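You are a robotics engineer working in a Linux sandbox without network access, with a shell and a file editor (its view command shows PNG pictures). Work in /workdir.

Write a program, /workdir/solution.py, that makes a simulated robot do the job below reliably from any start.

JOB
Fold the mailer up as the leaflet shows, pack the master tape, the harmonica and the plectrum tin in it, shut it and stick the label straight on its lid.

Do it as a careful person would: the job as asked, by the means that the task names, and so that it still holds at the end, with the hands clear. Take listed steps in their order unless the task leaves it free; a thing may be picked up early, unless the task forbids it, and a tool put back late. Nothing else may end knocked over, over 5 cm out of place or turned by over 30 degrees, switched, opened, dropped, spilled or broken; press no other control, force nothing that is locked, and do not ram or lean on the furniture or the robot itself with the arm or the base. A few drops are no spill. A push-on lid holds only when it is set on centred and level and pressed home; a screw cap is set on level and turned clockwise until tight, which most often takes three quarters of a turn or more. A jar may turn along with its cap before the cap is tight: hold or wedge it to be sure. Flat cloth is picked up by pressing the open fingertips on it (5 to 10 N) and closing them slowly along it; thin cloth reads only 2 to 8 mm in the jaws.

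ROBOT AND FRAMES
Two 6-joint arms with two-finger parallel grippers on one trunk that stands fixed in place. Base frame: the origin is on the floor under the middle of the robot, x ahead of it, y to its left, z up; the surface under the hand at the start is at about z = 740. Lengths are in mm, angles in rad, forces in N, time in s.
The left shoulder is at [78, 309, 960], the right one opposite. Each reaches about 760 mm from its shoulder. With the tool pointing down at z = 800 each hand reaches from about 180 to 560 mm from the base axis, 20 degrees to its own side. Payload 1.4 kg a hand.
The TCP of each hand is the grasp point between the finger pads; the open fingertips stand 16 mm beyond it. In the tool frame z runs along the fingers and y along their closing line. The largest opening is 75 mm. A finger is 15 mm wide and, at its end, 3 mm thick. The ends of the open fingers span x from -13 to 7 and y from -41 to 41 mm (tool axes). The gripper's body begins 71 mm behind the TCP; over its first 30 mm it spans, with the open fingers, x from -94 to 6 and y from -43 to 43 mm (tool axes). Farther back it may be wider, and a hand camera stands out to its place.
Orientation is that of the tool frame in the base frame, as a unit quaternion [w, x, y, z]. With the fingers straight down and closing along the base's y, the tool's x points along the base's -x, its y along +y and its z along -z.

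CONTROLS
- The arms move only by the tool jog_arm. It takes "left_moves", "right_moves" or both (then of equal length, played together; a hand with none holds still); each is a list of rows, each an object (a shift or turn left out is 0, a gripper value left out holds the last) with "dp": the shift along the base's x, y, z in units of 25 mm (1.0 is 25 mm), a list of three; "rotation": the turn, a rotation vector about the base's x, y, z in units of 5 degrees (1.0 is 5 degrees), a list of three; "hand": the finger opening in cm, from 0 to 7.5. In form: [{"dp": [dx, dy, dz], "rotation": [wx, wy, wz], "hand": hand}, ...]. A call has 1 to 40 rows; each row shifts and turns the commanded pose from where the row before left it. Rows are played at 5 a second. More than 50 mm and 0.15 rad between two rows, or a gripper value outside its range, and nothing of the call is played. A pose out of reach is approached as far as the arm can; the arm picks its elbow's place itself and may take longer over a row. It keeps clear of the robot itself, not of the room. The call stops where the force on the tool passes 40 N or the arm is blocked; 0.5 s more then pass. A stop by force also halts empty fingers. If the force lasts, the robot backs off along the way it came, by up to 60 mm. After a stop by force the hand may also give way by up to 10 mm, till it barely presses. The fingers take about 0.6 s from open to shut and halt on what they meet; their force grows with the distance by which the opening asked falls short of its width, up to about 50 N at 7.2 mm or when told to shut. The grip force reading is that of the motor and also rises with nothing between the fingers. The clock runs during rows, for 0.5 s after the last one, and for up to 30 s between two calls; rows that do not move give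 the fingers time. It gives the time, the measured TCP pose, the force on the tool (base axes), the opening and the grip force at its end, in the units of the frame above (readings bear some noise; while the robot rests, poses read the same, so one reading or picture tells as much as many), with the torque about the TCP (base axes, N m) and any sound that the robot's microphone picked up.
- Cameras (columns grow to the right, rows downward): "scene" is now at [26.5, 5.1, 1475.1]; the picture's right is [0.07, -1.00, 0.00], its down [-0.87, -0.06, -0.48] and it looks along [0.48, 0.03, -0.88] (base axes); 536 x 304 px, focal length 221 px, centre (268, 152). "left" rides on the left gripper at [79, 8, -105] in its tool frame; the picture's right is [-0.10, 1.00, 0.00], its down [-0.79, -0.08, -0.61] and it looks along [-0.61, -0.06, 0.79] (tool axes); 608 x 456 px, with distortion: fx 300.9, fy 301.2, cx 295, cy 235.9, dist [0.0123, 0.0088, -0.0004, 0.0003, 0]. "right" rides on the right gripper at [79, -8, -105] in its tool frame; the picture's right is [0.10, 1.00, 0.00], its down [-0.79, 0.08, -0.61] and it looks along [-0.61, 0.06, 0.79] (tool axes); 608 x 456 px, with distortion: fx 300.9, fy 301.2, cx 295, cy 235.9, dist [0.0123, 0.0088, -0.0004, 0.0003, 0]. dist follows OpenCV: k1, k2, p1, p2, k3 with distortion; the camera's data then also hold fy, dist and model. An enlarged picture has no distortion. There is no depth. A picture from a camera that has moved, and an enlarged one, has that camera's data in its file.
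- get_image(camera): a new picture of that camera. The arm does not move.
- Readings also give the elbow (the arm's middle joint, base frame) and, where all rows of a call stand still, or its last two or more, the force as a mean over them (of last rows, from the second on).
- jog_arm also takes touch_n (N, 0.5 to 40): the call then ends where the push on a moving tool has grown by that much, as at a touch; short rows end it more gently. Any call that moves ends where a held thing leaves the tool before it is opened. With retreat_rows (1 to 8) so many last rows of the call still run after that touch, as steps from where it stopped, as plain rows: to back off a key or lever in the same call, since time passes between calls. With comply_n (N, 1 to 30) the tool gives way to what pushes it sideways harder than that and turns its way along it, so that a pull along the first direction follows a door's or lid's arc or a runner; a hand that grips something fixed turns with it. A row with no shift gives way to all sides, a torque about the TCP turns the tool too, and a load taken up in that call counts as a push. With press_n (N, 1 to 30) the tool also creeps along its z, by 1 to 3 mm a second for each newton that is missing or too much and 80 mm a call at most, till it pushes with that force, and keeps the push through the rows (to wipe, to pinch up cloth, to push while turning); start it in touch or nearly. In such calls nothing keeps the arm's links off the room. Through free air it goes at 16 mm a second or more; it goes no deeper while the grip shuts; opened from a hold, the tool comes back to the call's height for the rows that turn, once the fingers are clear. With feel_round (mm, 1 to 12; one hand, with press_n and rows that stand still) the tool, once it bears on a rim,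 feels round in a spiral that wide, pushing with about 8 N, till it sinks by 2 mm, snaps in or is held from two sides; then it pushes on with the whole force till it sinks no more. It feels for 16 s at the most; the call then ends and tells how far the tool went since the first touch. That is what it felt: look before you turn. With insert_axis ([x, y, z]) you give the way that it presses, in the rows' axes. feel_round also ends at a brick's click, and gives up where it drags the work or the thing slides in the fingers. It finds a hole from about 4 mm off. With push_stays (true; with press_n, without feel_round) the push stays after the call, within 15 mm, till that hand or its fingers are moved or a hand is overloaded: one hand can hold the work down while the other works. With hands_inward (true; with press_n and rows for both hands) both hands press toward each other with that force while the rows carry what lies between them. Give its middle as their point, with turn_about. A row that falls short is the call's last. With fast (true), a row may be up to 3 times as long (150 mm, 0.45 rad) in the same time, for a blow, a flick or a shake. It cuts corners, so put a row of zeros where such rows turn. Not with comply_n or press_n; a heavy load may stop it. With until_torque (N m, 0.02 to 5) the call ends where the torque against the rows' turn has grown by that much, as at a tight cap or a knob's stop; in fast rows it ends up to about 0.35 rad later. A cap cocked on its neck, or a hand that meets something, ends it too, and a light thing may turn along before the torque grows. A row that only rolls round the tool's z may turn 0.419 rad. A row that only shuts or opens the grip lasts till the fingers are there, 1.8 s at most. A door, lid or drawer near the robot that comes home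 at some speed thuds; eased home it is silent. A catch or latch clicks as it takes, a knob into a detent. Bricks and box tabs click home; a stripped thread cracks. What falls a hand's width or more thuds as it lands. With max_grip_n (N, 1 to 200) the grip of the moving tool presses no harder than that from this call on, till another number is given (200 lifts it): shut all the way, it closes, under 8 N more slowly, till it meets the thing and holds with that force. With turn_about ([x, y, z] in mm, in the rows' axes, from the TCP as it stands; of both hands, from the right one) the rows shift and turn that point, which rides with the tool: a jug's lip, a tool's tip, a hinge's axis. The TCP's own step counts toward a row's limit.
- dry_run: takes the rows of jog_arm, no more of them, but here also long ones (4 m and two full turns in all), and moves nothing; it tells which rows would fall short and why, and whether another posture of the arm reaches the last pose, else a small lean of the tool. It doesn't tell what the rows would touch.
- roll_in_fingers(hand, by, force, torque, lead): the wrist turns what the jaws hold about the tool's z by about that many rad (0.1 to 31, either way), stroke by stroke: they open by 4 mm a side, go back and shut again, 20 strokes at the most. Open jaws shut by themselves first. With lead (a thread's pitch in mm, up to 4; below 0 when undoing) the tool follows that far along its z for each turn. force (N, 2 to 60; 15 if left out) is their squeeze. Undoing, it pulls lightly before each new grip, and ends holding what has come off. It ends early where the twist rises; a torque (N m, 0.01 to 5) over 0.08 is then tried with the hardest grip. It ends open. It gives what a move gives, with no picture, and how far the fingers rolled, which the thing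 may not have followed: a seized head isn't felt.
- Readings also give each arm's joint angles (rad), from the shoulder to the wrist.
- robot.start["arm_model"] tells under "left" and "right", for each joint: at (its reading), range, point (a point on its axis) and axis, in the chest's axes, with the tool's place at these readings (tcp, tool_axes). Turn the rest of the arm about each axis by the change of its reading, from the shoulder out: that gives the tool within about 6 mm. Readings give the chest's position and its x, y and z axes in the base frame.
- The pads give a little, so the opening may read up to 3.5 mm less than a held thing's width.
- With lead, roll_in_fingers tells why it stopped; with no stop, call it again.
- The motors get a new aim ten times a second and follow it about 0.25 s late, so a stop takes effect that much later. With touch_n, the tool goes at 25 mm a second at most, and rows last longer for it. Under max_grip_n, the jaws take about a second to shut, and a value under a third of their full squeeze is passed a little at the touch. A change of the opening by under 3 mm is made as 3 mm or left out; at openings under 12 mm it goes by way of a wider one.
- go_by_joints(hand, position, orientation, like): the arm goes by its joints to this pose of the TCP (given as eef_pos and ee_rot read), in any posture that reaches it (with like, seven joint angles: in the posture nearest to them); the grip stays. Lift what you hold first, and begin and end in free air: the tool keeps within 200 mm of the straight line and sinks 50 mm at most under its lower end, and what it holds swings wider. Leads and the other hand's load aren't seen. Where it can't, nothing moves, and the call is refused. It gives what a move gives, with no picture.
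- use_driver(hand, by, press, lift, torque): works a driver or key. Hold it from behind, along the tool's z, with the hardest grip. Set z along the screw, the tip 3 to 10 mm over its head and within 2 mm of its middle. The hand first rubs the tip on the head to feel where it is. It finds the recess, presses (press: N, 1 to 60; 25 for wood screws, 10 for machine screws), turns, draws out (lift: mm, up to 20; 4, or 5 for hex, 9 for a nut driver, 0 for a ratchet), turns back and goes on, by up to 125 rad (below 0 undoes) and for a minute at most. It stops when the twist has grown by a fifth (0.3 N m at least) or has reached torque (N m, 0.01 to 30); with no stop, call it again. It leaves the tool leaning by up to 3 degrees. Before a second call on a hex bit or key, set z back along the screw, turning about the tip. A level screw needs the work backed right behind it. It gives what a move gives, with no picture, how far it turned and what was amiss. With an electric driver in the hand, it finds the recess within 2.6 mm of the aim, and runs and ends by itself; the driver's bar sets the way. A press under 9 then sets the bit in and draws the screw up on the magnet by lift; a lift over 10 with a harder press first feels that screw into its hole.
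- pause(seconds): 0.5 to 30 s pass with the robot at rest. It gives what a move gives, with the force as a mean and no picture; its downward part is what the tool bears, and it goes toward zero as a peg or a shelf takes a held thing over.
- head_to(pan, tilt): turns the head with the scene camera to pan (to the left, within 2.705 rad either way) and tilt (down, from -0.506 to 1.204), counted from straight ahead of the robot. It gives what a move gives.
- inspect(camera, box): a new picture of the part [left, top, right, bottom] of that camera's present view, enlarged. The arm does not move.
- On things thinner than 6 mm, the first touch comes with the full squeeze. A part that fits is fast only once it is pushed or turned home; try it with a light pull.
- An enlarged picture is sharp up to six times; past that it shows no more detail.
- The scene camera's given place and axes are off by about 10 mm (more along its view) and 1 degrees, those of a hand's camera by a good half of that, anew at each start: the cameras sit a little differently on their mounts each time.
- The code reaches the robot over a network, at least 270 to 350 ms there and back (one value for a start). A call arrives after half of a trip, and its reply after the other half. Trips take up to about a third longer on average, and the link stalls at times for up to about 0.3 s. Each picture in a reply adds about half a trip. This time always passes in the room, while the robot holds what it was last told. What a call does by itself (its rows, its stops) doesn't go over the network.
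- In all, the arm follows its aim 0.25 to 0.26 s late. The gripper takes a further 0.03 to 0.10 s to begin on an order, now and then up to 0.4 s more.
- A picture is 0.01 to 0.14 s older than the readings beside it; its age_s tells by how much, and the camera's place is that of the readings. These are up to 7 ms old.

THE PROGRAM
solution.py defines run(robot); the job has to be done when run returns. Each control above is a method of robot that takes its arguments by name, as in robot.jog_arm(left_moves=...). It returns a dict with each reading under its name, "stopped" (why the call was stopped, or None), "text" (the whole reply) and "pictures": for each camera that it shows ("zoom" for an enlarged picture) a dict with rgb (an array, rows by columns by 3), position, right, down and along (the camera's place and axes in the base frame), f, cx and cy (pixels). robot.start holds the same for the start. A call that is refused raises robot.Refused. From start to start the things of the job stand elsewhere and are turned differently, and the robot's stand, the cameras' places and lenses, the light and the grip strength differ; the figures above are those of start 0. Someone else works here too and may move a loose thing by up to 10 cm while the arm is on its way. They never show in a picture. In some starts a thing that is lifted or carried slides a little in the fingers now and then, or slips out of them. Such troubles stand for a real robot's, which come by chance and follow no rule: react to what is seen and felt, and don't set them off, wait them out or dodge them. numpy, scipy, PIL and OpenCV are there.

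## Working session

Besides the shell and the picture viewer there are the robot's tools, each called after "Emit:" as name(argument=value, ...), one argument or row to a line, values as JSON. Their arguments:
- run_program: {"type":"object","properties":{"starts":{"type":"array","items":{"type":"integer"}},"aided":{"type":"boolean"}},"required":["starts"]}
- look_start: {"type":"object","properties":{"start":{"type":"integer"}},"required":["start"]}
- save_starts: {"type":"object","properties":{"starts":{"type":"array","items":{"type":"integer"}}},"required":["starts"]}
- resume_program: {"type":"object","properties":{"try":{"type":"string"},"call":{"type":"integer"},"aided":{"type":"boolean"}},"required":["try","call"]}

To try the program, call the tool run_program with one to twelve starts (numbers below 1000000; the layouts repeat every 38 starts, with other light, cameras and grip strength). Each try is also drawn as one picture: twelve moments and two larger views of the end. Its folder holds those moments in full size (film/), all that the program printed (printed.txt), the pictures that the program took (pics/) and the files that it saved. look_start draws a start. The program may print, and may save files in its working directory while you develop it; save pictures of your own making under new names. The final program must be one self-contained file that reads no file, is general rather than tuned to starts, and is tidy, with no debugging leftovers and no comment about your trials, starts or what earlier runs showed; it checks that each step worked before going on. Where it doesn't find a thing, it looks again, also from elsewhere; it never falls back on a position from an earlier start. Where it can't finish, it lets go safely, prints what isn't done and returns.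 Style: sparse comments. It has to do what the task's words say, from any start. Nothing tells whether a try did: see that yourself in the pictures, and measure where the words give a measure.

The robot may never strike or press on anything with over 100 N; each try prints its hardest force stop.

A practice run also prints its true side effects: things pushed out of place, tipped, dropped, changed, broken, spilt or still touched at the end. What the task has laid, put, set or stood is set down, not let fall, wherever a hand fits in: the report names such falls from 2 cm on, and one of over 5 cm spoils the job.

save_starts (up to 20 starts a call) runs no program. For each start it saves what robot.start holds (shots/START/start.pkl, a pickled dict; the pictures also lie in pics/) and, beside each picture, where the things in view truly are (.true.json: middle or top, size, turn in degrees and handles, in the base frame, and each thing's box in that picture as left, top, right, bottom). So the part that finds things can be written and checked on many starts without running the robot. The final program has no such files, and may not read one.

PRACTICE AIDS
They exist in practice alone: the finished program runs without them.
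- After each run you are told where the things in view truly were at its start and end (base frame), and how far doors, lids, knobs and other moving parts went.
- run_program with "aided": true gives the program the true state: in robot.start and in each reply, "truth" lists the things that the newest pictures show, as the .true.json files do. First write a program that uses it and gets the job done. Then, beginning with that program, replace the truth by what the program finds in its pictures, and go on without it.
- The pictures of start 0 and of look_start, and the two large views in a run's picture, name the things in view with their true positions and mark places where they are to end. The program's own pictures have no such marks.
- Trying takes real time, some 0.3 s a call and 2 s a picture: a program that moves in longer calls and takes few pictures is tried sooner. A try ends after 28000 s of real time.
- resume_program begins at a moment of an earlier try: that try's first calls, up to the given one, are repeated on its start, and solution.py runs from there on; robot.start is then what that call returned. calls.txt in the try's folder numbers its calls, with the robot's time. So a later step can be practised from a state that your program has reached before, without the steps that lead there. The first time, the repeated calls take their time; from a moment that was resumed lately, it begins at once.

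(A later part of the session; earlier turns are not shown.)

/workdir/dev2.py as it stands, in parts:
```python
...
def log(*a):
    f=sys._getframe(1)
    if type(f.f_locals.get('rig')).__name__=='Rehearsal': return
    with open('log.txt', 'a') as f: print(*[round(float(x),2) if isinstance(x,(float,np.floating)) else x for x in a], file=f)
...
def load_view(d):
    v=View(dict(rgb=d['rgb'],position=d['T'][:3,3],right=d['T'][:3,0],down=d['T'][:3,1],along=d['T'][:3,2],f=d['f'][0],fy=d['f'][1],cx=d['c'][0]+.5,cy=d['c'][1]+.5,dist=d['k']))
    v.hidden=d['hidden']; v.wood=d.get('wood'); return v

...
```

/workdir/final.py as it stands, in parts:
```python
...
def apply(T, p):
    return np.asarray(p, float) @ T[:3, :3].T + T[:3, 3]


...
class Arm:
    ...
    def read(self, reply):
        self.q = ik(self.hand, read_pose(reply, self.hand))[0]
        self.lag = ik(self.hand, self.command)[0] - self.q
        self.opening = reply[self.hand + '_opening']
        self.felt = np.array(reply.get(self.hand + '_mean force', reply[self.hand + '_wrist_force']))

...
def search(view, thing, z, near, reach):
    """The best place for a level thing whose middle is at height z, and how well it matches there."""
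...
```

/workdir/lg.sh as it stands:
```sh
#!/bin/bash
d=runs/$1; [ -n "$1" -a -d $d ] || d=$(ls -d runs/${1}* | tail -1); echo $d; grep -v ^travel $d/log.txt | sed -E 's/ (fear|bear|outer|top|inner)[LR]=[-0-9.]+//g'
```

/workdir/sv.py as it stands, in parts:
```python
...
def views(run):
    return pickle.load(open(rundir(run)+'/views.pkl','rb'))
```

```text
start 110: the program ran to its end; ended at 1233 s after 511 calls; force stops 0; side effects: none; picture: runs/083_start110/film.png
truly, at the start (base frame, mm): mailer middle [512.0, 21.0, 741.0], turned 25.0 degrees; master tape middle [477.0, -235.0, 752.0], turned -167.0 degrees; mailer inside top [510.0, 24.0, 743.0], turned 25.0 degrees; harmonica middle [493.0, -330.0, 753.0], turned -174.0 degrees; plectrum tin middle [507.0, -416.0, 752.0], turned -164.0 degrees; label middle [539.0, 405.0, 815.0], turned -88.0 degrees; mailer tuck flap middle [399.0, 265.0, 741.0], turned to -0.0 degrees (shut 90.0, open 0.0); label feeder middle [577.0, 407.0, 777.0], turned -88.0 degrees; mailer lid middle [435.0, 186.0, 741.0], turned to -0.0 degrees (shut 90.0, open 0.0); mailer left lid wing middle [346.0, 145.0, 741.0], turned to 0.0 degrees (shut 90.0, open 0.0); purple post tray middle [491.0, -322.0, 746.0], turned -170.0 degrees; mailer right lid wing middle [525.0, 227.0, 741.0], turned to 0.0 degrees (shut 90.0, open 0.0); mailer back wall middle [473.0, 105.0, 741.0], turned to -0.0 degrees (shut 90.0, open 0.0)
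truly, at the end (base frame, mm): mailer middle [407.0, -51.0, 741.0], turned -99.0 degrees; label middle [403.0, -73.0, 812.0], turned -99.0 degrees; mailer right wall top middle [394.0, -131.0, 813.0], turned to 80.1 degrees (shut 90.0, open 0.0); mailer right front ear middle [363.0, -126.0, 776.0], turned to 90.0 degrees (shut 90.0, open 0.0); mailer right outer wall middle [394.0, -134.0, 777.0], turned to 89.7 degrees (shut 90.0, open 0.0); mailer right inner wall middle [395.0, -127.0, 779.0], turned to 99.3 degrees (shut 90.0, open 0.0); mailer right lid wing middle [398.0, -119.0, 784.0], turned to 98.3 degrees (shut 90.0, open 0.0); mailer lid middle [407.0, -51.0, 810.0], turned to 91.5 degrees (shut 90.0, open 0.0); mailer front wall middle [350.0, -43.0, 777.0], turned to 89.4 degrees (shut 90.0, open 0.0); mailer tuck flap middle [353.0, -43.0, 776.0], turned to 88.1 degrees (shut 90.0, open 0.0); purple post tray middle [493.0, -324.0, 746.0], turned -171.0 degrees; mailer left wall top middle [419.0, 28.0, 813.0], turned to 82.6 degrees (shut 90.0, open 0.0); mailer left front ear middle [387.0, 33.0, 776.0], turned to 89.5 degrees (shut 90.0, open 0.0); mailer back wall middle [462.0, -60.0, 777.0], turned to 90.9 degrees (shut 90.0, open 0.0); mailer left outer wall middle [419.0, 31.0, 777.0], turned to 89.7 degrees (shut 90.0, open 0.0); mailer left inner wall middle [418.0, 24.0, 778.0], turned to 96.8 degrees (shut 90.0, open 0.0)
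truly, parts that move: mailer tuck flap turns from 90 (shut) to 0 (open) degrees: -0 at the start, -1.2 to 114.5 on the way, 88.1 at the end; mailer lid turns from 90 (shut) to 0 (open) degrees: -0 at the start, -8.6 to 91.5 on the way, 91.5 at the end; mailer left lid wing turns from 90 (shut) to 0 (open) degrees: 0 at the start, -1.2 to 164.3 on the way, 95.6 at the end; mailer right lid wing turns from 90 (shut) to 0 (open) degrees: 0 at the start, 0 to 169.1 on the way, 98.3 at the end; mailer back wall turns from 90 (shut) to 0 (open) degrees: -0 at the start, -0 to 141.2 on the way, 90.9 at the end; mailer left back ear turns from 90 (shut) to 0 (open) degrees: 0 at the start, -12.7 to 155.1 on the way, 89.5 at the end; mailer left outer wall turns from 90 (shut) to 0 (open) degrees: -0 at the start, -0.1 to 89.9 on the way, 89.7 at the end; mailer left wall top turns from 90 (shut) to 0 (open) degrees: 0 at the start, -0.2 to 98 on the way, 82.6 at the end

start 111: the program ran to its end; ended at 1386 s after 545 calls; force stops 0; side effects: none; picture: runs/083_start111/film.png
truly, at the start (base frame, mm): mailer middle [382.0, -107.0, 741.0], turned -33.0 degrees; master tape middle [528.0, -432.0, 752.0], turned 111.0 degrees; mailer inside top [385.0, -104.0, 743.0], turned -33.0 degrees; harmonica middle [437.0, -461.0, 753.0], turned 104.0 degrees; plectrum tin middle [354.0, -487.0, 752.0], turned 114.0 degrees; label middle [439.0, 264.0, 815.0], turned -98.0 degrees; mailer left wall top middle [250.0, -21.0, 741.0], turned to 0.0 degrees (shut 90.0, open 0.0); mailer left outer wall middle [283.0, -42.0, 741.0], turned to -0.0 degrees (shut 90.0, open 0.0); mailer left inner wall middle [218.0, 0.0, 741.0], turned to 0.0 degrees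 (shut 90.0, open 0.0); mailer left back ear middle [344.0, 26.0, 741.0], turned to 0.0 degrees (shut 90.0, open 0.0); mailer left front ear middle [245.0, -126.0, 741.0], turned to -0.0 degrees (shut 90.0, open 0.0); mailer left lid wing middle [400.0, 99.0, 741.0], turned to 0.0 degrees (shut 90.0, open 0.0); mailer back wall middle [433.0, -30.0, 741.0], turned to -0.0 degrees (shut 90.0, open 0.0); mailer front wall middle [332.0, -184.0, 741.0], turned to 0.0 degrees (shut 90.0, open 0.0); mailer lid middle [482.0, 45.0, 741.0], turned to -0.0 degrees (shut 90.0, open 0.0); mailer right back ear middle [520.0, -89.0, 741.0], turned to 0.0 degrees (shut 90.0, open 0.0)
truly, at the end (base frame, mm): mailer middle [411.0, -84.0, 741.0], turned -92.0 degrees; label middle [439.0, 264.0, 815.0], turned -98.0 degrees; mailer right wall top middle [408.0, -164.0, 813.0], turned to 78.3 degrees (shut 90.0, open 0.0); mailer right front ear middle [376.0, -163.0, 776.0], turned to 89.5 degrees (shut 90.0, open 0.0); mailer right outer wall middle [408.0, -168.0, 777.0], turned to 89.7 degrees (shut 90.0, open 0.0); mailer right inner wall middle [408.0, -161.0, 779.0], turned to 101.0 degrees (shut 90.0, open 0.0); label feeder middle [477.0, 259.0, 777.0], turned -98.0 degrees; mailer lid middle [411.0, -84.0, 810.0], turned to 91.4 degrees (shut 90.0, open 0.0); mailer front wall middle [354.0, -82.0, 777.0], turned to 89.3 degrees (shut 90.0, open 0.0); mailer tuck flap middle [357.0, -82.0, 776.0], turned to 88.3 degrees (shut 90.0, open 0.0); mailer back wall middle [467.0, -86.0, 777.0], turned to 91.0 degrees (shut 90.0, open 0.0); purple post tray middle [444.0, -458.0, 746.0], turned 108.0 degrees; mailer left wall top middle [414.0, -4.0, 813.0], turned to 82.0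 degrees (shut 90.0, open 0.0); mailer left inner wall middle [413.0, -8.0, 778.0], turned to 97.3 degrees (shut 90.0, open 0.0); mailer left outer wall middle [414.0, -1.0, 777.0], turned to 89.7 degrees (shut 90.0, open 0.0)
truly, parts that move: mailer left wall top turns from 90 (shut) to 0 (open) degrees: 0 at the start, 0 to 97.9 on the way, 82 at the end; mailer left outer wall turns from 90 (shut) to 0 (open) degrees: -0 at the start, -0.1 to 90.1 on the way, 89.7 at the end; mailer left inner wall turns from 90 (shut) to 0 (open) degrees: 0 at the start, -0.2 to 106.1 on the way, 97.3 at the end; mailer left back ear turns from 90 (shut) to 0 (open) degrees: 0 at the start, -12 to 162.9 on the way, 89.5 at the end; mailer left front ear turns from 90 (shut) to 0 (open) degrees: -0 at the start, -14.3 to 172 on the way, 89.5 at the end; mailer left lid wing turns from 90 (shut) to 0 (open) degrees: 0 at the start, -0.4 to 161.9 on the way, 94.3 at the end; mailer back wall turns from 90 (shut) to 0 (open) degrees: -0 at the start, -0.1 to 140.9 on the way, 91 at the end; mailer front wall turns from 90 (shut) to 0 (open) degrees: 0 at the start, 0 to 142 on the way, 89.3 at the end
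Trouble: the label is no longer where it was
Trouble: the label is no longer where it was
Trouble: the label is no longer where it was
Trouble: the label is no longer where it was
Trouble: the label is no longer where it was
Trouble: the label is no longer where it was
Trouble: the label is no longer where it was

start 113: the program ran to its end; ended at 1131 s after 487 calls; force stops 1, the hardest at 40 N; side effects: none; picture: runs/083_start113/film.png
truly, at the start (base frame, mm): mailer middle [458.0, -91.0, 741.0], turned -89.0 degrees; master tape middle [409.0, -450.0, 752.0], turned -88.0 degrees; mailer inside top [462.0, -91.0, 743.0], turned -89.0 degrees; harmonica middle [505.0, -451.0, 753.0], turned -95.0 degrees; plectrum tin middle [592.0, -452.0, 752.0], turned -85.0 degrees; label middle [519.0, 290.0, 815.0], turned -112.0 degrees; mailer left front ear middle [365.0, 12.0, 741.0], turned to -0.0 degrees (shut 90.0, open 0.0); mailer front wall middle [366.0, -93.0, 741.0], turned to 0.0 degrees (shut 90.0, open 0.0); mailer left outer wall middle [455.0, 28.0, 741.0], turned to -0.0 degrees (shut 90.0, open 0.0); mailer left wall top middle [454.0, 67.0, 741.0], turned to 0.0 degrees (shut 90.0, open 0.0); mailer left inner wall middle [453.0, 105.0, 741.0], turned to 0.0 degrees (shut 90.0, open 0.0); mailer right front ear middle [370.0, -198.0, 741.0], turned to -0.0 degrees (shut 90.0, open 0.0); mailer left back ear middle [546.0, 17.0, 741.0], turned to 0.0 degrees (shut 90.0, open 0.0); mailer back wall middle [550.0, -88.0, 741.0], turned to -0.0 degrees (shut 90.0, open 0.0); mailer right outer wall middle [461.0, -210.0, 741.0], turned to -0.0 degrees (shut 90.0, open 0.0); purple post tray middle [497.0, -451.0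, 746.0], turned -91.0 degrees
truly, at the end (base frame, mm): mailer middle [413.0, -62.0, 741.0], turned -93.0 degrees; label middle [414.0, -82.0, 812.0], turned -92.0 degrees; mailer right wall top middle [410.0, -142.0, 813.0], turned to 79.5 degrees (shut 90.0, open 0.0); mailer right front ear middle [378.0, -140.0, 776.0], turned to 89.7 degrees (shut 90.0, open 0.0); mailer right outer wall middle [409.0, -145.0, 777.0], turned to 89.7 degrees (shut 90.0, open 0.0); mailer right inner wall middle [410.0, -138.0, 779.0], turned to 99.9 degrees (shut 90.0, open 0.0); mailer right lid wing middle [412.0, -131.0, 784.0], turned to 96.7 degrees (shut 90.0, open 0.0); mailer lid middle [414.0, -62.0, 810.0], turned to 91.4 degrees (shut 90.0, open 0.0); mailer front wall middle [356.0, -59.0, 777.0], turned to 89.4 degrees (shut 90.0, open 0.0); mailer tuck flap middle [359.0, -59.0, 776.0], turned to 88.2 degrees (shut 90.0, open 0.0); mailer left wall top middle [417.0, 18.0, 813.0], turned to 81.4 degrees (shut 90.0, open 0.0); mailer left front ear middle [385.0, 20.0, 776.0], turned to 89.5 degrees (shut 90.0, open 0.0); label feeder middle [554.0, 276.0, 777.0], turned -112.0 degrees; mailer back wall middle [469.0, -64.0, 777.0], turned to 91.0 degrees (shut 90.0, open 0.0); mailer left outer wall middle [417.0, 22.0, 777.0], turned to 89.7 degrees (shut 90.0, open 0.0); mailer left inner wall middle [417.0, 14.0, 779.0], turned to 98.0 degrees (shut 90.0, open 0.0)
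truly, parts that move: mailer left front ear turns from 90 (shut) to 0 (open) degrees: -0 at the start, -9.5 to 165.2 on the way, 89.5 at the end; mailer front wall turns from 90 (shut) to 0 (open) degrees: 0 at the start, 0 to 139.7 on the way, 89.4 at the end; mailer left outer wall turns from 90 (shut) to 0 (open) degrees: -0 at the start, -0.1 to 89.9 on the way, 89.7 at the end; mailer left wall top turns from 90 (shut) to 0 (open) degrees: 0 at the start, 0 to 91.6 on the way, 81.4 at the end; mailer left inner wall turns from 90 (shut) to 0 (open) degrees: 0 at the start, 0 to 108.1 on the way, 98 at the end; mailer right front ear turns from 90 (shut) to 0 (open) degrees: -0 at the start, -9.5 to 165.1 on the way, 89.7 at the end; mailer left back ear turns from 90 (shut) to 0 (open) degrees: 0 at the start, -13.1 to 147 on the way, 89.5 at the end; mailer back wall turns from 90 (shut) to 0 (open) degrees: -0 at the start, -0.1 to 141.4 on the way, 91 at the end
Trouble: stopped in row 22 (right hand): the force on the tool passed its limit at 40 N (the readings are from after the stop); the commanded pose is now the measured one

start 63: the simulator could not run this start; take another

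start 95: the program ran to its end; ended at 1170 s after 484 calls; force stops 0; side effects: none; picture: runs/083_start95/film.png
truly, at the start (base frame, mm): mailer middle [370.0, 55.0, 741.0], turned -37.0 degrees; master tape middle [313.0, -231.0, 752.0], turned -114.0 degrees; mailer inside top [373.0, 58.0, 743.0], turned -37.0 degrees; harmonica middle [398.0, -275.0, 753.0], turned -121.0 degrees; plectrum tin middle [476.0, -314.0, 752.0], turned -111.0 degrees; label middle [380.0, 438.0, 815.0], turned -88.0 degrees; mailer left outer wall middle [275.0, 126.0, 741.0], turned to -0.0 degrees (shut 90.0, open 0.0); mailer left wall top middle [244.0, 149.0, 741.0], turned to 0.0 degrees (shut 90.0, open 0.0); mailer left back ear middle [340.0, 190.0, 741.0], turned to 0.0 degrees (shut 90.0, open 0.0); mailer left inner wall middle [213.0, 172.0, 741.0], turned to 0.0 degrees (shut 90.0, open 0.0); mailer left front ear middle [232.0, 45.0, 741.0], turned to -0.0 degrees (shut 90.0, open 0.0); mailer back wall middle [425.0, 129.0, 741.0], turned to -0.0 degrees (shut 90.0, open 0.0); mailer front wall middle [316.0, -19.0, 741.0], turned to 0.0 degrees (shut 90.0, open 0.0); mailer left lid wing middle [400.0, 260.0, 741.0], turned to 0.0 degrees (shut 90.0, open 0.0); mailer right front ear middle [401.0, -81.0, 741.0], turned to -0.0 degrees (shut 90.0, open 0.0); mailer lid middle [479.0, 201.0, 741.0], turned to -0.0 degrees (shut 90.0, open 0.0)
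truly, at the end (base frame, mm): mailer middle [392.0, -17.0, 741.0], turned -101.0 degrees; label middle [393.0, -36.0, 812.0], turned -101.0 degrees; purple post tray middle [391.0, -271.0, 746.0], turned -117.0 degrees; mailer right wall top middle [376.0, -96.0, 813.0], turned to 83.5 degrees (shut 90.0, open 0.0); mailer right front ear middle [345.0, -90.0, 776.0], turned to 89.5 degrees (shut 90.0, open 0.0); mailer right outer wall middle [376.0, -99.0, 777.0], turned to 89.6 degrees (shut 90.0, open 0.0); mailer right inner wall middle [377.0, -92.0, 778.0], turned to 95.8 degrees (shut 90.0, open 0.0); mailer right lid wing middle [380.0, -85.0, 784.0], turned to 97.3 degrees (shut 90.0, open 0.0); mailer left wall top middle [408.0, 62.0, 813.0], turned to 82.9 degrees (shut 90.0, open 0.0); label feeder middle [418.0, 440.0, 777.0], turned -88.0 degrees; mailer left front ear middle [376.0, 68.0, 776.0], turned to 89.5 degrees (shut 90.0, open 0.0); mailer left outer wall middle [408.0, 65.0, 777.0], turned to 89.7 degrees (shut 90.0, open 0.0); mailer left inner wall middle [407.0, 58.0, 778.0], turned to 96.4 degrees (shut 90.0, open 0.0); mailer left lid wing middle [407.0, 51.0, 784.0], turned to 94.6 degrees (shut 90.0, open 0.0); mailer lid middle [392.0, -17.0, 810.0], turned to 91.5 degrees (shut 90.0, open 0.0); mailer front wall middle [336.0, -6.0, 777.0], turned to 89.4 degrees (shut 90.0, open 0.0)
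truly, parts that move: mailer left outer wall turns from 90 (shut) to 0 (open) degrees: -0 at the start, -0 to 89.9 on the way, 89.7 at the end; mailer left wall top turns from 90 (shut) to 0 (open) degrees: 0 at the start, 0 to 98.3 on the way, 82.9 at the end; mailer left back ear turns from 90 (shut) to 0 (open) degrees: 0 at the start, -13.8 to 159.6 on the way, 89.5 at the end; mailer left inner wall turns from 90 (shut) to 0 (open) degrees: 0 at the start, 0 to 106.6 on the way, 96.4 at the end; mailer left front ear turns from 90 (shut) to 0 (open) degrees: -0 at the start, -2.7 to 168.8 on the way, 89.5 at the end; mailer back wall turns from 90 (shut) to 0 (open) degrees: -0 at the start, -0 to 141.8 on the way, 90.9 at the end; mailer front wall turns from 90 (shut) to 0 (open) degrees: 0 at the start, 0 to 135.9 on the way, 89.4 at the end; mailer left lid wing turns from 90 (shut) to 0 (open) degrees: 0 at the start, -5 to 155.2 on the way, 94.6 at the end

start 99: the program ran to its end; ended at 1115 s after 463 calls; force stops 0; side effects: none; picture: runs/083_start99/film.png
truly, at the start (base frame, mm): mailer middle [438.0, -41.0, 741.0], turned -92.0 degrees; master tape middle [397.0, -381.0, 752.0], turned -93.0 degrees; mailer inside top [442.0, -41.0, 743.0], turned -92.0 degrees; harmonica middle [492.0, -392.0, 753.0], turned -100.0 degrees; plectrum tin middle [578.0, -401.0, 752.0], turned -90.0 degrees; label middle [474.0, 277.0, 815.0], turned -78.0 degrees; label feeder middle [511.0, 285.0, 777.0], turned -78.0 degrees; mailer left inner wall middle [444.0, 155.0, 741.0], turned to 0.0 degrees (shut 90.0, open 0.0); purple post tray middle [484.0, -391.0, 746.0], turned -96.0 degrees; mailer left wall top middle [442.0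, 117.0, 741.0], turned to 0.0 degrees (shut 90.0, open 0.0); mailer left front ear middle [350.0, 67.0, 741.0], turned to -0.0 degrees (shut 90.0, open 0.0); mailer left outer wall middle [441.0, 78.0, 741.0], turned to -0.0 degrees (shut 90.0, open 0.0); mailer right inner wall middle [432.0, -237.0, 741.0], turned to 0.0 degrees (shut 90.0, open 0.0)
truly, at the end (base frame, mm): mailer middle [414.0, -69.0, 741.0], turned -93.0 degrees; label middle [416.0, -89.0, 812.0], turned -93.0 degrees; mailer right wall top middle [410.0, -149.0, 813.0], turned to 77.8 degrees (shut 90.0, open 0.0); mailer right front ear middle [378.0, -148.0, 776.0], turned to 90.0 degrees (shut 90.0, open 0.0); mailer right outer wall middle [410.0, -153.0, 777.0], turned to 89.7 degrees (shut 90.0, open 0.0); mailer right inner wall middle [410.0, -146.0, 779.0], turned to 101.5 degrees (shut 90.0, open 0.0); mailer right lid wing middle [412.0, -137.0, 784.0], turned to 100.4 degrees (shut 90.0, open 0.0); mailer lid middle [414.0, -69.0, 810.0], turned to 91.4 degrees (shut 90.0, open 0.0); mailer front wall middle [357.0, -67.0, 777.0], turned to 89.4 degrees (shut 90.0, open 0.0); mailer tuck flap middle [360.0, -67.0, 776.0], turned to 88.2 degrees (shut 90.0, open 0.0); label feeder middle [511.0, 284.0, 777.0], turned -78.0 degrees; purple post tray middle [484.0, -391.0, 746.0], turned -96.0 degrees; mailer back wall middle [470.0, -72.0, 777.0], turned to 91.0 degrees (shut 90.0, open 0.0); mailer left wall top middle [418.0, 11.0, 813.0], turned to 83.7 degrees (shut 90.0, open 0.0); mailer left front ear middle [386.0, 12.0, 776.0], turned to 89.5 degrees (shut 90.0, open 0.0); mailer left lid wing middle [419.0, 0.0, 784.0], turned to 94.3 degrees (shut 90.0, open 0.0)
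truly, parts that move: mailer left inner wall turns from 90 (shut) to 0 (open) degrees: 0 at the start, 0 to 105.9 on the way, 95.7 at the end; mailer left wall top turns from 90 (shut) to 0 (open) degrees: 0 at the start, 0 to 97.1 on the way, 83.7 at the end; mailer left front ear turns from 90 (shut) to 0 (open) degrees: -0 at the start, -0 to 164.9 on the way, 89.5 at the end; mailer left outer wall turns from 90 (shut) to 0 (open) degrees: -0 at the start, -0.1 to 89.9 on the way, 89.6 at the end; mailer right inner wall turns from 90 (shut) to 0 (open) degrees: 0 at the start, 0 to 111.6 on the way, 101.5 at the end; mailer right wall top turns from 90 (shut) to 0 (open) degrees: 0 at the start, 0 to 79.6 on the way, 77.8 at the end; mailer right front ear turns from 90 (shut) to 0 (open) degrees: -0 at the start, -0 to 165.7 on the way, 90 at the end; mailer right outer wall turns from 90 (shut) to 0 (open) degrees: -0 at the start, -0 to 90.4 on the way, 89.7 at the end
```

```bash
cd /workdir && ./lg.sh 083_start108 | sed -n '/== harmonica/,$p' | grep -v "^   truth\|^spot\|^find" | cut -c1-210 | head -120
```

```text
== harmonica
inside harmonica [-10.   -5.9  25. ] 97.52 0.38
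reach harmonica 25
item [2.4 1.8] [447.0, -461.0, 753.0]
FAILED the harmonica is not in the hand ['pack_thing:157', 'pick:90', 'check_grip:99'] @407,-78,0,-97 wingL=-1.0
locate [400.2 -72.1] -97.15 {} moved [1.1 0.3 0.4] 966 1247
inside harmonica [-11.5  -7.7  25. ] 97.15 0.39
reach harmonica 25
item [3.5 1.1] [355.0, -424.0, 753.0]
grip 26.6
locate [400.6 -71.7] -97.25 {} moved [-0.4  0.3 -0.1] 479 653
down 0 -1.29 26.6 [[404.0, -82.0, 772.0], -98.0, 14, [760.0, 784.0]]
down -4 2.03 26.6 [[405.0, -82.0, 771.0], -98.0, 15, [759.0, 784.0]]
down -8 5.91 26.6 [[405.0, -82.0, 771.0], -98.0, 15, [759.0, 784.0]]
locate [399.8 -70.5] -97.44 {} moved [-1.6 -0.6 -0.3] 705 844
inside harmonica [ 5.8  3.  25. ] 175.44 0.69
CHECKPOINT harmonica call 319 t 736.2
== tin
inside plectrum tin [-8.6 -8.8 42. ] -136.56 0.14
reach plectrum tin 25
item [8.3 1.4] [528.0, -492.0, 752.0]
grip 45.5
locate [400.3 -71.9] -97.19 {} moved [1.4 0.6 0.2] 563 751
down 0 -0.15 45.5 [[402.0, -77.0, 787.0], -7.0, 0, [779.0, 795.0]]
down -4 1.8 45.5 [[404.0, -76.0, 785.0], -8.0, 0, [777.0, 793.0]]
down -8 5.77 45.5 [[404.0, -76.0, 785.0], -8.0, 1, [777.0, 793.0]]
locate [399.8 -70.5] -97.47 {} moved [ 0. -0. -0.] 690 841
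inside plectrum tin [ 2.1 -1.6 42. ] -88.53 0.69
CHECKPOINT tin call 344 t 789.0
== tray
CHECKPOINT tray call 344 t 789.0
== flaps
locate [400.5 -72. ] -97.09 {'lid': 3} moved [1.4 0.9 0.4] 1025 1281
locate [400.8 -73.2] -96.85 {} moved [1.1 0.4 0.2] 883 1342
lid pinch 2.4 @407,-79,0,-97 back=89.7 front=89.4 wingL=2.7 lid=1.2 tuck=-0.9
lead [ 1.6 -0.2 -0.6] [0. 0. 0.] @407,-79,0,-97 back=89.7 wingL=2.2 lid=1.3 tuck=0.9
lead [ 1.9 -0.3  0. ] [ 0.1  0.  -0.1] @408,-80,1,-98 back=89.7 wingL=2.3 lid=3.1 tuck=8.9
lead [ 5.7 -1.   3.2] [ 0.3  0.  -0.1] @410,-83,1,-99 back=90.0 wingL=2.6 lid=3.8 tuck=25.7
lead [ 5.9 -0.9  2.7] [ 0.7 -0.2  0.3] @410,-83,1,-99 back=90.0 wingL=2.6 lid=3.9 tuck=25.2
lead [4.1 2.  1.9] [ 1.2 -0.4  0.7] @410,-83,1,-99 back=90.0 wingL=2.6 lid=3.9 tuck=23.6
lead [-8.5  2.9  2.7] [ 1.5 -0.1  0.8] @408,-83,1,-99 back=90.3 wingL=2.5 lid=3.7 tuck=28.8
lead [-2.9  2.3 -0.4] [ 0.8 -0.   1.2] @408,-83,1,-99 back=90.3 wingL=2.4 lid=3.7 tuck=31.4
lead [-9.8  0.4 -3.8] [0.6 0.3 1.1] @408,-83,1,-99 back=90.3 wingL=2.4 lid=3.6 tuck=46.0
lead [-5.6 -1.5 -3.3] [-0.1  0.3  0.9] @408,-83,1,-99 back=90.3 wingL=2.3 lid=3.5 tuck=51.0
lead [ 3.  -0.7  0.9] [-0.4  0.2  0.7] @408,-83,1,-99 back=90.3 wingL=2.3 lid=3.4 tuck=60.8
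lead [1.6 0.1 1. ] [-0.2  0.1  0.8] @408,-83,1,-99 back=90.3 wingL=2.2 lid=3.1 tuck=83.1
lead [ 1.   0.3 -0.1] [-0.1  0.1  0.9] @409,-83,1,-98 back=90.3 wingL=1.9 lid=2.7 tuck=101.8
tuck @409,-83,1,-98 back=90.4 wingL=1.8 lid=2.5 tuck=101.9
tuck @409,-82,1,-98 back=90.4 front=89.5 wingL=1.8 lid=2.2 tuck=58.2
wing @410,-83,1,-97 wingL=1.4 lid=1.5 wingR=171.3 tuck=58.2
wing @410,-83,1,-97 back=90.4 wingL=1.5 lid=1.5 wingR=99.6 tuck=58.2
locate [403.  -76.6] -97.29 {'lid': 3, 'tuck': 59, 'wingR': 91} moved [ 4.2  3.  -0.2] 931 1218
locate [403.1 -77.1] -97.28 {'lid': 3, 'tuck': 0, 'wingR': 91} moved [ 4.8  3.2 -0.2] 805 1205
locate [403.  -76.7] -97.26 {'lid': 3, 'tuck': 59, 'wingR': 1} moved [ 4.4  3.  -0.2] 888 1240
CHECKPOINT flaps call 383 t 866.4
== wing
locate [403.8 -76.2] -97.11 {} moved [-0.4  0.7  0.2] 675 999
front pinch 2.4 @405,-82,1,-98 back=89.8 front=89.2 wingR=99.4
wing @405,-82,0,-98 front=88.9 wingL=162.2 lid=-8.6 tuck=58.0
wing @405,-82,0,-98 back=89.0 front=89.1 wingL=94.5 lid=-8.6 wingR=99.4 tuck=58.0
locate [398.9 -76.3] -98.01 {'lid': 1, 'wingL': 85} moved [ 0.2 -4.2 -0.7] 969 1233
locate [398.7 -76.5] -97.98 {'lid': 1, 'wingL': 10} moved [ 0.5 -4.3 -0.7] 924 1263
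CHECKPOINT wing call 402 t 910.2
== shut
locate [399.7 -76.6] -97.87 {} moved [0.2 0.9 0.1] 845 1106
top @405,-81,0,-98 back=89.3 front=89.3 lid=-1.3 wingR=99.4 tuck=58.0
lead [ 0.6 -0.3 -1.9] [0. 0. 0.] @405,-81,0,-98 back=89.4 front=89.4 lid=-1.3 wingR=99.4 tuck=57.9
lead [-0.7 -1.6 -1. ] [ 0.1 -0.1 -0.2] @405,-81,0,-98 back=89.4 front=89.4 wingL=94.4 lid=-0.2 wingR=99.4 tuck=58.4
lead [-1.7 -1.  -1. ] [ 0.1 -0.3 -0.4] @405,-81,0,-98 front=89.4 wingL=94.4 lid=5.2 wingR=99.4 tuck=63.8
lead [-2.6 -0.6 -0.4] [ 0.  -0.4 -0.5] @405,-81,0,-98 front=89.4 wingL=94.4 lid=8.5 wingR=99.4 tuck=80.6
lead [-4.3 -7.3 15. ] [-0.1 -0.5 -0.5] @405,-81,0,-98 front=89.4 wingL=94.4 lid=1.2 wingR=99.4 tuck=72.1
lead [ -6.8   3.7 -15.4] [-0.6 -0.7  1. ] @405,-81,0,-98 back=90.4 front=89.4 wingL=94.4 lid=1.6 wingR=99.4 tuck=58.2
lead [-2.5  5.7 -2.6] [-0.9 -0.8 -0.5] @405,-81,0,-98 back=90.4 front=89.5 wingL=94.4 lid=11.0 wingR=99.3 tuck=76.2
lead [  1.2   9.5 -13.9] [-1.1 -0.3 -0.5] @405,-81,0,-98 front=89.6 wingL=94.3 lid=11.0 wingR=99.3 tuck=101.4
lead [ 6.5 -4.8 19. ] [-0.9  0.2 -1.7] @405,-81,0,-98 front=89.6 wingL=94.3 lid=5.3 wingR=99.3 tuck=105.6
lead [ -1.6  -1.7 -13.1] [-0.6  0.3  0.3] @405,-81,0,-98 front=89.6 wingL=94.3 lid=10.0 wingR=99.3 tuck=104.6
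lead [ -2.2   5.3 -19.3] [-0.5 -0.3 -1.2] @405,-81,0,-98 front=89.6 wingL=94.3 lid=30.5 wingR=99.3 tuck=106.5
lead [ 14.1 -10.5  20.5] [-0.3 -0.6 -3.1] @405,-81,0,-98 wingL=94.3 lid=24.0 wingR=99.3 tuck=112.0
FAILED the left hand was held off its way ['shut:215', 'shut_mailer:210', 'shut_lid:107', 'lead:191'] @405,-81,0,-98 wingL=94.3 lid=24.0 wingR=99.3 tuck=112.0
locate [399.7 -74.5] -98.18 {} moved [-1.9  0.6 -0.2] 674 1276
locate [400.  -74.2] -97.99 {} moved [-0.4  0.3  0.2] 656 1158
top @406,-78,0,-98 back=90.6 front=89.6 lid=11.3 wingR=99.2 tuck=64.0
lead [-1.4 -2.5 -0.4] [0. 0. 0.] @406,-78,0,-98 back=90.5 front=89.6 lid=11.3 wingR=99.2 tuck=64.0
lead [3.2 1.4 0.8] [-0.  -0.3 -0.1] @406,-78,0,-98 back=90.5 front=89.6 lid=11.3 wingR=99.2 tuck=64.0
lead [ 1.7 -2.3  5.7] [ 0.2 -0.1 -0.1] @406,-78,0,-98 back=90.5 front=89.6 wingL=94.3 lid=11.3 wingR=99.2 tuck=64.0
lead [-1.   0.2 -1.7] [ 0.2 -0.2  0.4] @406,-78,0,-98 front=89.6 wingL=94.3 lid=11.3 wingR=99.2 tuck=64.0
lead [-1.  -0.3  0.2] [ 0.1 -0.2  0.3] @406,-78,0,-98 front=89.6 wingL=94.3 lid=12.8 wingR=99.2 tuck=74.3
lead [-7.  -6.8 12.8] [ 0.1 -0.2  0.3] @406,-78,0,-98 front=89.6 wingL=94.3 lid=11.6 wingR=99.2 tuck=64.0
lead [ -9.8  -0.5 -18.9] [-0.5 -0.4  1.6] @406,-78,0,-98 back=90.5 front=89.6 wingL=94.3 lid=11.6 wingR=99.2 tuck=64.0
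lead [17.8 -1.5 25.5] [-1.  -1.  -0.3] @406,-78,0,-98 back=90.5 front=89.7 wingL=94.3 lid=19.0 wingR=99.2 tuck=90.8
FAILED the left hand was held off its way ['shut:215', 'shut_mailer:210', 'shut_lid:107', 'lead:191'] @406,-78,0,-98 back=90.5 front=89.7 wingL=94.3 lid=19.0 wingR=99.2 tuck=90.8
STOPPED 450 stopped in row 16 (left hand): the arm was blocked; the commanded pose is now the measured one
  TIGHT 454 hands 498 joint margins [ 2.  35.1]
  TIGHT 455 hands 520 joint margins [1.8 7.8]
locate [403.9 -67.1] -101.03 {} moved [-8.   3.1 -2.9] 489 812
  TIGHT 459 hands 516 joint margins [ 1.7 41.5]
locate [404.8 -67. ] -100.84 {} moved [-0.3  0.9  0.2] 526 825
  TIGHT 463 hands 493 joint margins [ 1.8 43. ]
  TIGHT 464 hands 493 joint margins [ 1.8 43.7]
top @410,-72,0,-101 back=89.8 front=89.7 lid=8.8 wingR=99.1 tuck=55.1
lead [-1.2 -0.6  0.2] [0. 0. 0.] @410,-72,0,-101 back=89.8 front=89.7 lid=8.8 wingR=99.1 tuck=55.1
lead [2.3 1.6 0.3] [-0.1 -0.   0. ] @410,-72,0,-101 back=89.8 front=89.7 lid=8.8 wingR=99.1 tuck=55.1
lead [-0.8 -3.4  3.8] [0.  0.1 0.1] @410,-72,0,-101 back=89.8 front=89.7 wingL=94.2 lid=12.1 wingR=99.1 tuck=57.4
lead [-0.9 -1.7  1.2] [-0.1 -0.1  0.4] @410,-72,0,-101 front=89.7 wingL=94.2 lid=17.2 wingR=99.1 tuck=69.1
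  TIGHT 470 hands 109 joint margins [ 3.9 43.5]
lead [  3.  -10.9  27.8] [-0.1 -0.2  0.5] @410,-72,0,-101 front=89.7 wingL=94.2 lid=12.1 wingR=99.1 tuck=65.4
FAILED the left hand was held off its way ['shut:215', 'shut_mailer:210', 'shut_lid:107', 'lead:191'] @410,-72,0,-101 front=89.7 wingL=94.2 lid=12.1 wingR=99.1 tuck=65.4
  TIGHT 473 hands 165 joint margins [ 0.9 44.4]
  TIGHT 474 hands 167 joint margins [ 3.5 41.5]
locate [404.  -63.5] -101.55 {} moved [-3.5 -0.6 -0.5] 674 1280
locate [404.6 -63.4] -101.23 {} moved [-0.2  0.6  0.3] 626 1139
top @411,-67,0,-102 back=90.0 front=89.7 lid=12.3 wingR=99.1 tuck=64.0
lead [-1.2 -0.8  2.2] [0. 0. 0.] @411,-67,0,-102 back=90.0 front=89.7 lid=12.3 wingR=99.1 tuck=64.0
lead [2.1 0.3 1.7] [-0.2  0.   0.2] @411,-67,0,-102 back=90.0 front=89.7 lid=12.3 wingR=99.1 tuck=64.0
lead [ 1.5 -4.3  6.2] [-0.   0.1  0.4] @411,-67,0,-102 back=90.0 front=89.7 wingL=94.1 lid=12.3 wingR=99.1 tuck=64.0
lead [-1.5 -0.7 -0.3] [-0.  -0.1  0.9] @411,-67,0,-102 front=89.7 wingL=94.1 lid=12.3 wingR=99.1 tuck=64.0
lead [1.9 0.2 0.5] [-0.1 -0.2  0.8] @411,-67,0,-102 front=89.7 wingL=94.1 lid=15.8 wingR=99.1 tuck=71.5
lead [-1.1 -6.9 21.5] [ 0.  -0.2  0.9] @411,-67,0,-102 front=89.7 wingL=94.1 lid=11.3 wingR=99.1 tuck=64.4
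FAILED the left hand was held off its way ['shut:215', 'shut_mailer:210', 'shut_lid:107', 'lead:191'] @411,-67,0,-102 front=89.7 wingL=94.1 lid=11.3 wingR=99.1 tuck=64.4
  TIGHT 493 hands 105 joint margins [ 2.8 44.2]
```

```bash
cd /workdir && ./lg.sh 083_start111 | sed -n '/== label/,$p' | cut -c1-200 | head -24; grep -h "label shows" runs/083*/log.txt | tr '\n' ';'; echo; ./lg.sh 083_start105 | sed -n '/== label/,$p' | cut -c1-330 | head -30
```

```text
== label
spot label [419.2 -30.9 812. ] 90.05 -0.34 0.36
label [-50.6   8.4  72. ] -177.24 False
spot label [441.1 265.8 815. ] 82.03 0.97 1.0
find [[439.0, 264.0, 815.0], -98.0]
label plan [-0.3  1.   0. ] -0.97 (25, 25) 9.53
label shows 1.0 0.41
FAILED the label is no longer where it was ['stick_label:228', 'take_label:35', 'confirm_label:26'] @411,-84,0,-92 front=89.3 lid=91.4 wingR=100.5 tuck=88.3
locate [408.7 -82. ] -92.5 {} moved [0.9 0.2 0.2] 889 1167
   truth [411.0, -84.0, 741.0] -92.0 @411,-84,0,-92 back=91.0 front=89.3 lid=91.4 wingR=100.5 tuck=88.3
spot label [419.3 -29.7 812. ] 91.76 -0.33 0.33
label [-52.7   8.3  72. ] -175.74 False
spot label [441.1 265.8 815. ] 82.03 0.97 1.0
find [[439.0, 264.0, 815.0], -98.0]
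label plan [-0.3  1.   0. ] -0.97 (25, 25) 9.53
label shows 1.0 0.47
FAILED the label is no longer where it was ['stick_label:228', 'take_label:35', 'confirm_label:26'] @411,-84,0,-92 front=89.3 lid=91.4 wingR=100.5 tuck=88.3
locate [408.3 -79.3] -92.5 {} moved [-2.6 -0.4 -0. ] 494 741
   truth [411.0, -84.0, 741.0] -92.0 @411,-84,0,-92 front=89.3 lid=91.4 wingR=100.5 tuck=88.3
spot label [419.3 -29.6 812. ] 90.04 -0.34 0.36
label [-50.1   8.8  72. ] -177.46 False
spot label [441.2 265.8 815. ] 82.05 0.97 1.0
find [[439.0, 264.0, 815.0], -98.0]
label plan [-0.3  1.   0. ] -0.97 (25, 25) 9.53
label shows 0.98 0.88;label shows 0.98 0.89;label shows 1.0 0.85;label shows 0.98 0.94;label shows 1.0 0.9;label shows 0.98 0.84;label shows 1.0 0.41;label shows 1.0 0.47;label shows 1.0 0.48;label shows 1.0 0.46;label shows 1.0 0.49;label shows 1.0 0.5;label shows 1.0 0.43;label shows 1.0 0.88;label shows 1.0 0.89;label shows 0.98 0.84;
== label
spot label [429.  -29.3 812. ] 90.81 -0.28 0.36
label [-51.6  12.9  72. ] -177.13 False
spot label [489.9 277.5 815. ] 83.89 0.99 1.0
find [[482.0, 281.0, 815.0], -96.0]
label plan [-0.2  1.   0. ] -0.98 (25, 25) 8.28
  TIGHT 452 hands 430 joint margins [ 3.6 32. ]
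label shows 0.98 0.94
locate [413.7 -80.5] -91.82 {} moved [ 0.1 -0.5  0.2] 525 751
   truth [406.0, -79.0, 741.0] -92.0 @406,-79,0,-92 front=89.3 lid=91.3 wingR=100.3 tuck=88.3
  TEXT 459 left hand out of reach, approached as far as the arm can: row 12 (row 12: the arm would meet the other arm; short by 20.0 mm and 0.035 rad)
  TIGHT 460 hands 5 joint margins [28.5 32. ]
held label [-0.  -4.7 -1.4] -0.49 1.0 [422.7 -86.6 867.2] -91.07 {'name': 'label', 'centre': [418.0, -85.0, 865.0], 'size': [64.0, 90.0, 0.0], 'yaw': -91.0, 'tilt': 32, 'foot_top_z': [842.0, 888.0], 'n': 461}
  TEXT 462 left hand out of reach, approached as far as the arm can: row 1 (row 1: the arm would meet the other arm; short by 5.0 mm and 0.017 rad)
  TIGHT 463 hands 5 joint margins [28.5 32. ]
held label [ 0.   0.2 -1.4] 0.01 1.0 [423.  -86.7 867.3] -91.11 {'name': 'label', 'centre': [418.0, -86.0, 865.0], 'size': [64.0, 90.0, 0.0], 'yaw': -91.0, 'tilt': 32, 'foot_top_z': [842.0, 889.0], 'n': 464}
  TIGHT 465 hands 5 joint margins [28.6 32. ]
  TEXT 466 left hand out of reach, approached as far as the arm can: row 1 (row 1: the arm would meet the other arm; short by 3.0 mm and 0.0 rad)
  TIGHT 467 hands 17 joint margins [28.2 32. ]
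locate [413.9 -81. ] -92.13 {} moved [ 0.5  0.2 -0.3] 855 1186
   truth [406.0, -79.0, 741.0] -92.0 @406,-79,0,-92 front=89.4 lid=91.4 wingR=100.3 tuck=88.2
spot label [422.1 -79.6 812. ] 89.54 0.78 0.87
label [-1.7  8.1 72. ] -178.33 True
CHECKPOINT label call 496 t 1197.0
```

```bash
cd /workdir && cat > z1.py <<'E'
from dev2 import *
import glob,re
for d in sorted(glob.glob('runs/083*')):
    if not os.path.exists(d+'/rec.pkl'): continue
    L=open(d+'/log.txt').read(); n0=int(re.search(r'CHECKPOINT wing call (\d+)',L).group(1))
    rec=[r for r in pickle.load(open(d+'/rec.pkl','rb')) if n0+8<r['n']<n0+26]
    q=np.degrees([r['arms'][0]['q'] for r in rec]); e=np.array([apply(r['arms'][0]['aim'],TIP)-apply(r['arms'][0]['at'],TIP) for r in rec])
    pl=re.findall(r'^place.*',L,re.M)
    print(d[5:],'q2 min',q[:,2].min().round(),'q',q[6].round(),'max miss',np.linalg.norm(e,axis=1).max().round(),[p for p in pl if 'place 595' in p][-1])
E
python3 z1.py; python3 - <<'E'
from dev2 import *
V=pickle.load(open('runs/083_start111/views.pkl','rb'))
import re
n0=int(re.search(r'CHECKPOINT shut call (\d+)',open('runs/083_start111/log.txt').read()).group(1))
vs=[v for v in V if v['n']>n0 and v['cam']=='scene'][:4]
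print([(v['n'],v['rgb'].shape) for v in vs])
t=[]
for d in vs[1:3]:
    v=load_view(d); c=v.colours; pal=np.array([(200,160,110),(128,128,128),(0,150,150),(0,200,0),(130,60,180),(120,0,60),(255,0,0),(255,255,0),(120,70,0),(0,0,0),(255,255,255)],'u1')
    t.append(cv2.resize(np.vstack([v.rgb,pal[c]*(v.hidden==0)[...,None]]).astype('u1'),(400,800)))
cv2.imwrite('view/a.png',np.hstack(t)[...,::-1])
E
```

```text
083_start100 q2 min 64.0 q [ 41.  33.  83.  34.  62. -44.] max miss 12.0 place 595 [403. -53.] -92.0 room 25
083_start102 q2 min 50.0 q [ 37.  43.  64.  47.  59. -50.] max miss 7.0 place 595 [418. -53.] -92.0 room 25
083_start103 q2 min 70.0 q [ 38.  29.  88.  35.  60. -54.] max miss 10.0 place 595 [388. -33.] -97.0 room 24.95
083_start105 q2 min 61.0 q [ 41.  34.  80.  33.  59. -45.] max miss 11.0 place 595 [418. -73.] -92.0 room 25
083_start107 q2 min 76.0 q [ 35.  26.  93.  30.  58. -50.] max miss 11.0 place 595 [418. -13.] -92.0 room 25
083_start108 q2 min 14.0 q [ 37.  61.  26.  74.  55. -53.] max miss 27.0 place 595 [403. -73.] -97.0 room 25
083_start110 q2 min 54.0 q [ 36.  41.  68.  50.  55. -56.] max miss 9.0 place 595 [403. -53.] -97.0 room 25
083_start111 q2 min 53.0 q [ 41.  38.  75.  37.  62. -43.] max miss 13.0 place 595 [418. -73.] -92.0 room 25
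083_start113 q2 min 68.0 q [ 40.  34.  79.  34.  59. -48.] max miss 9.0 place 595 [418. -53.] -92.0 room 25
083_start95 q2 min 62.0 q [ 35.  32.  84.  44.  56. -58.] max miss 9.0 place 595 [388. -13.] -97.0 room 25
083_start99 q2 min 60.0 q [ 38.  38.  73.  40.  57. -42.] max miss 8.0 place 595 [418. -73.] -92.0 room 25
[(457, (304, 536, 3)), (459, (304, 536, 3)), (461, (304, 536, 3)), (466, (304, 536, 3))]
```

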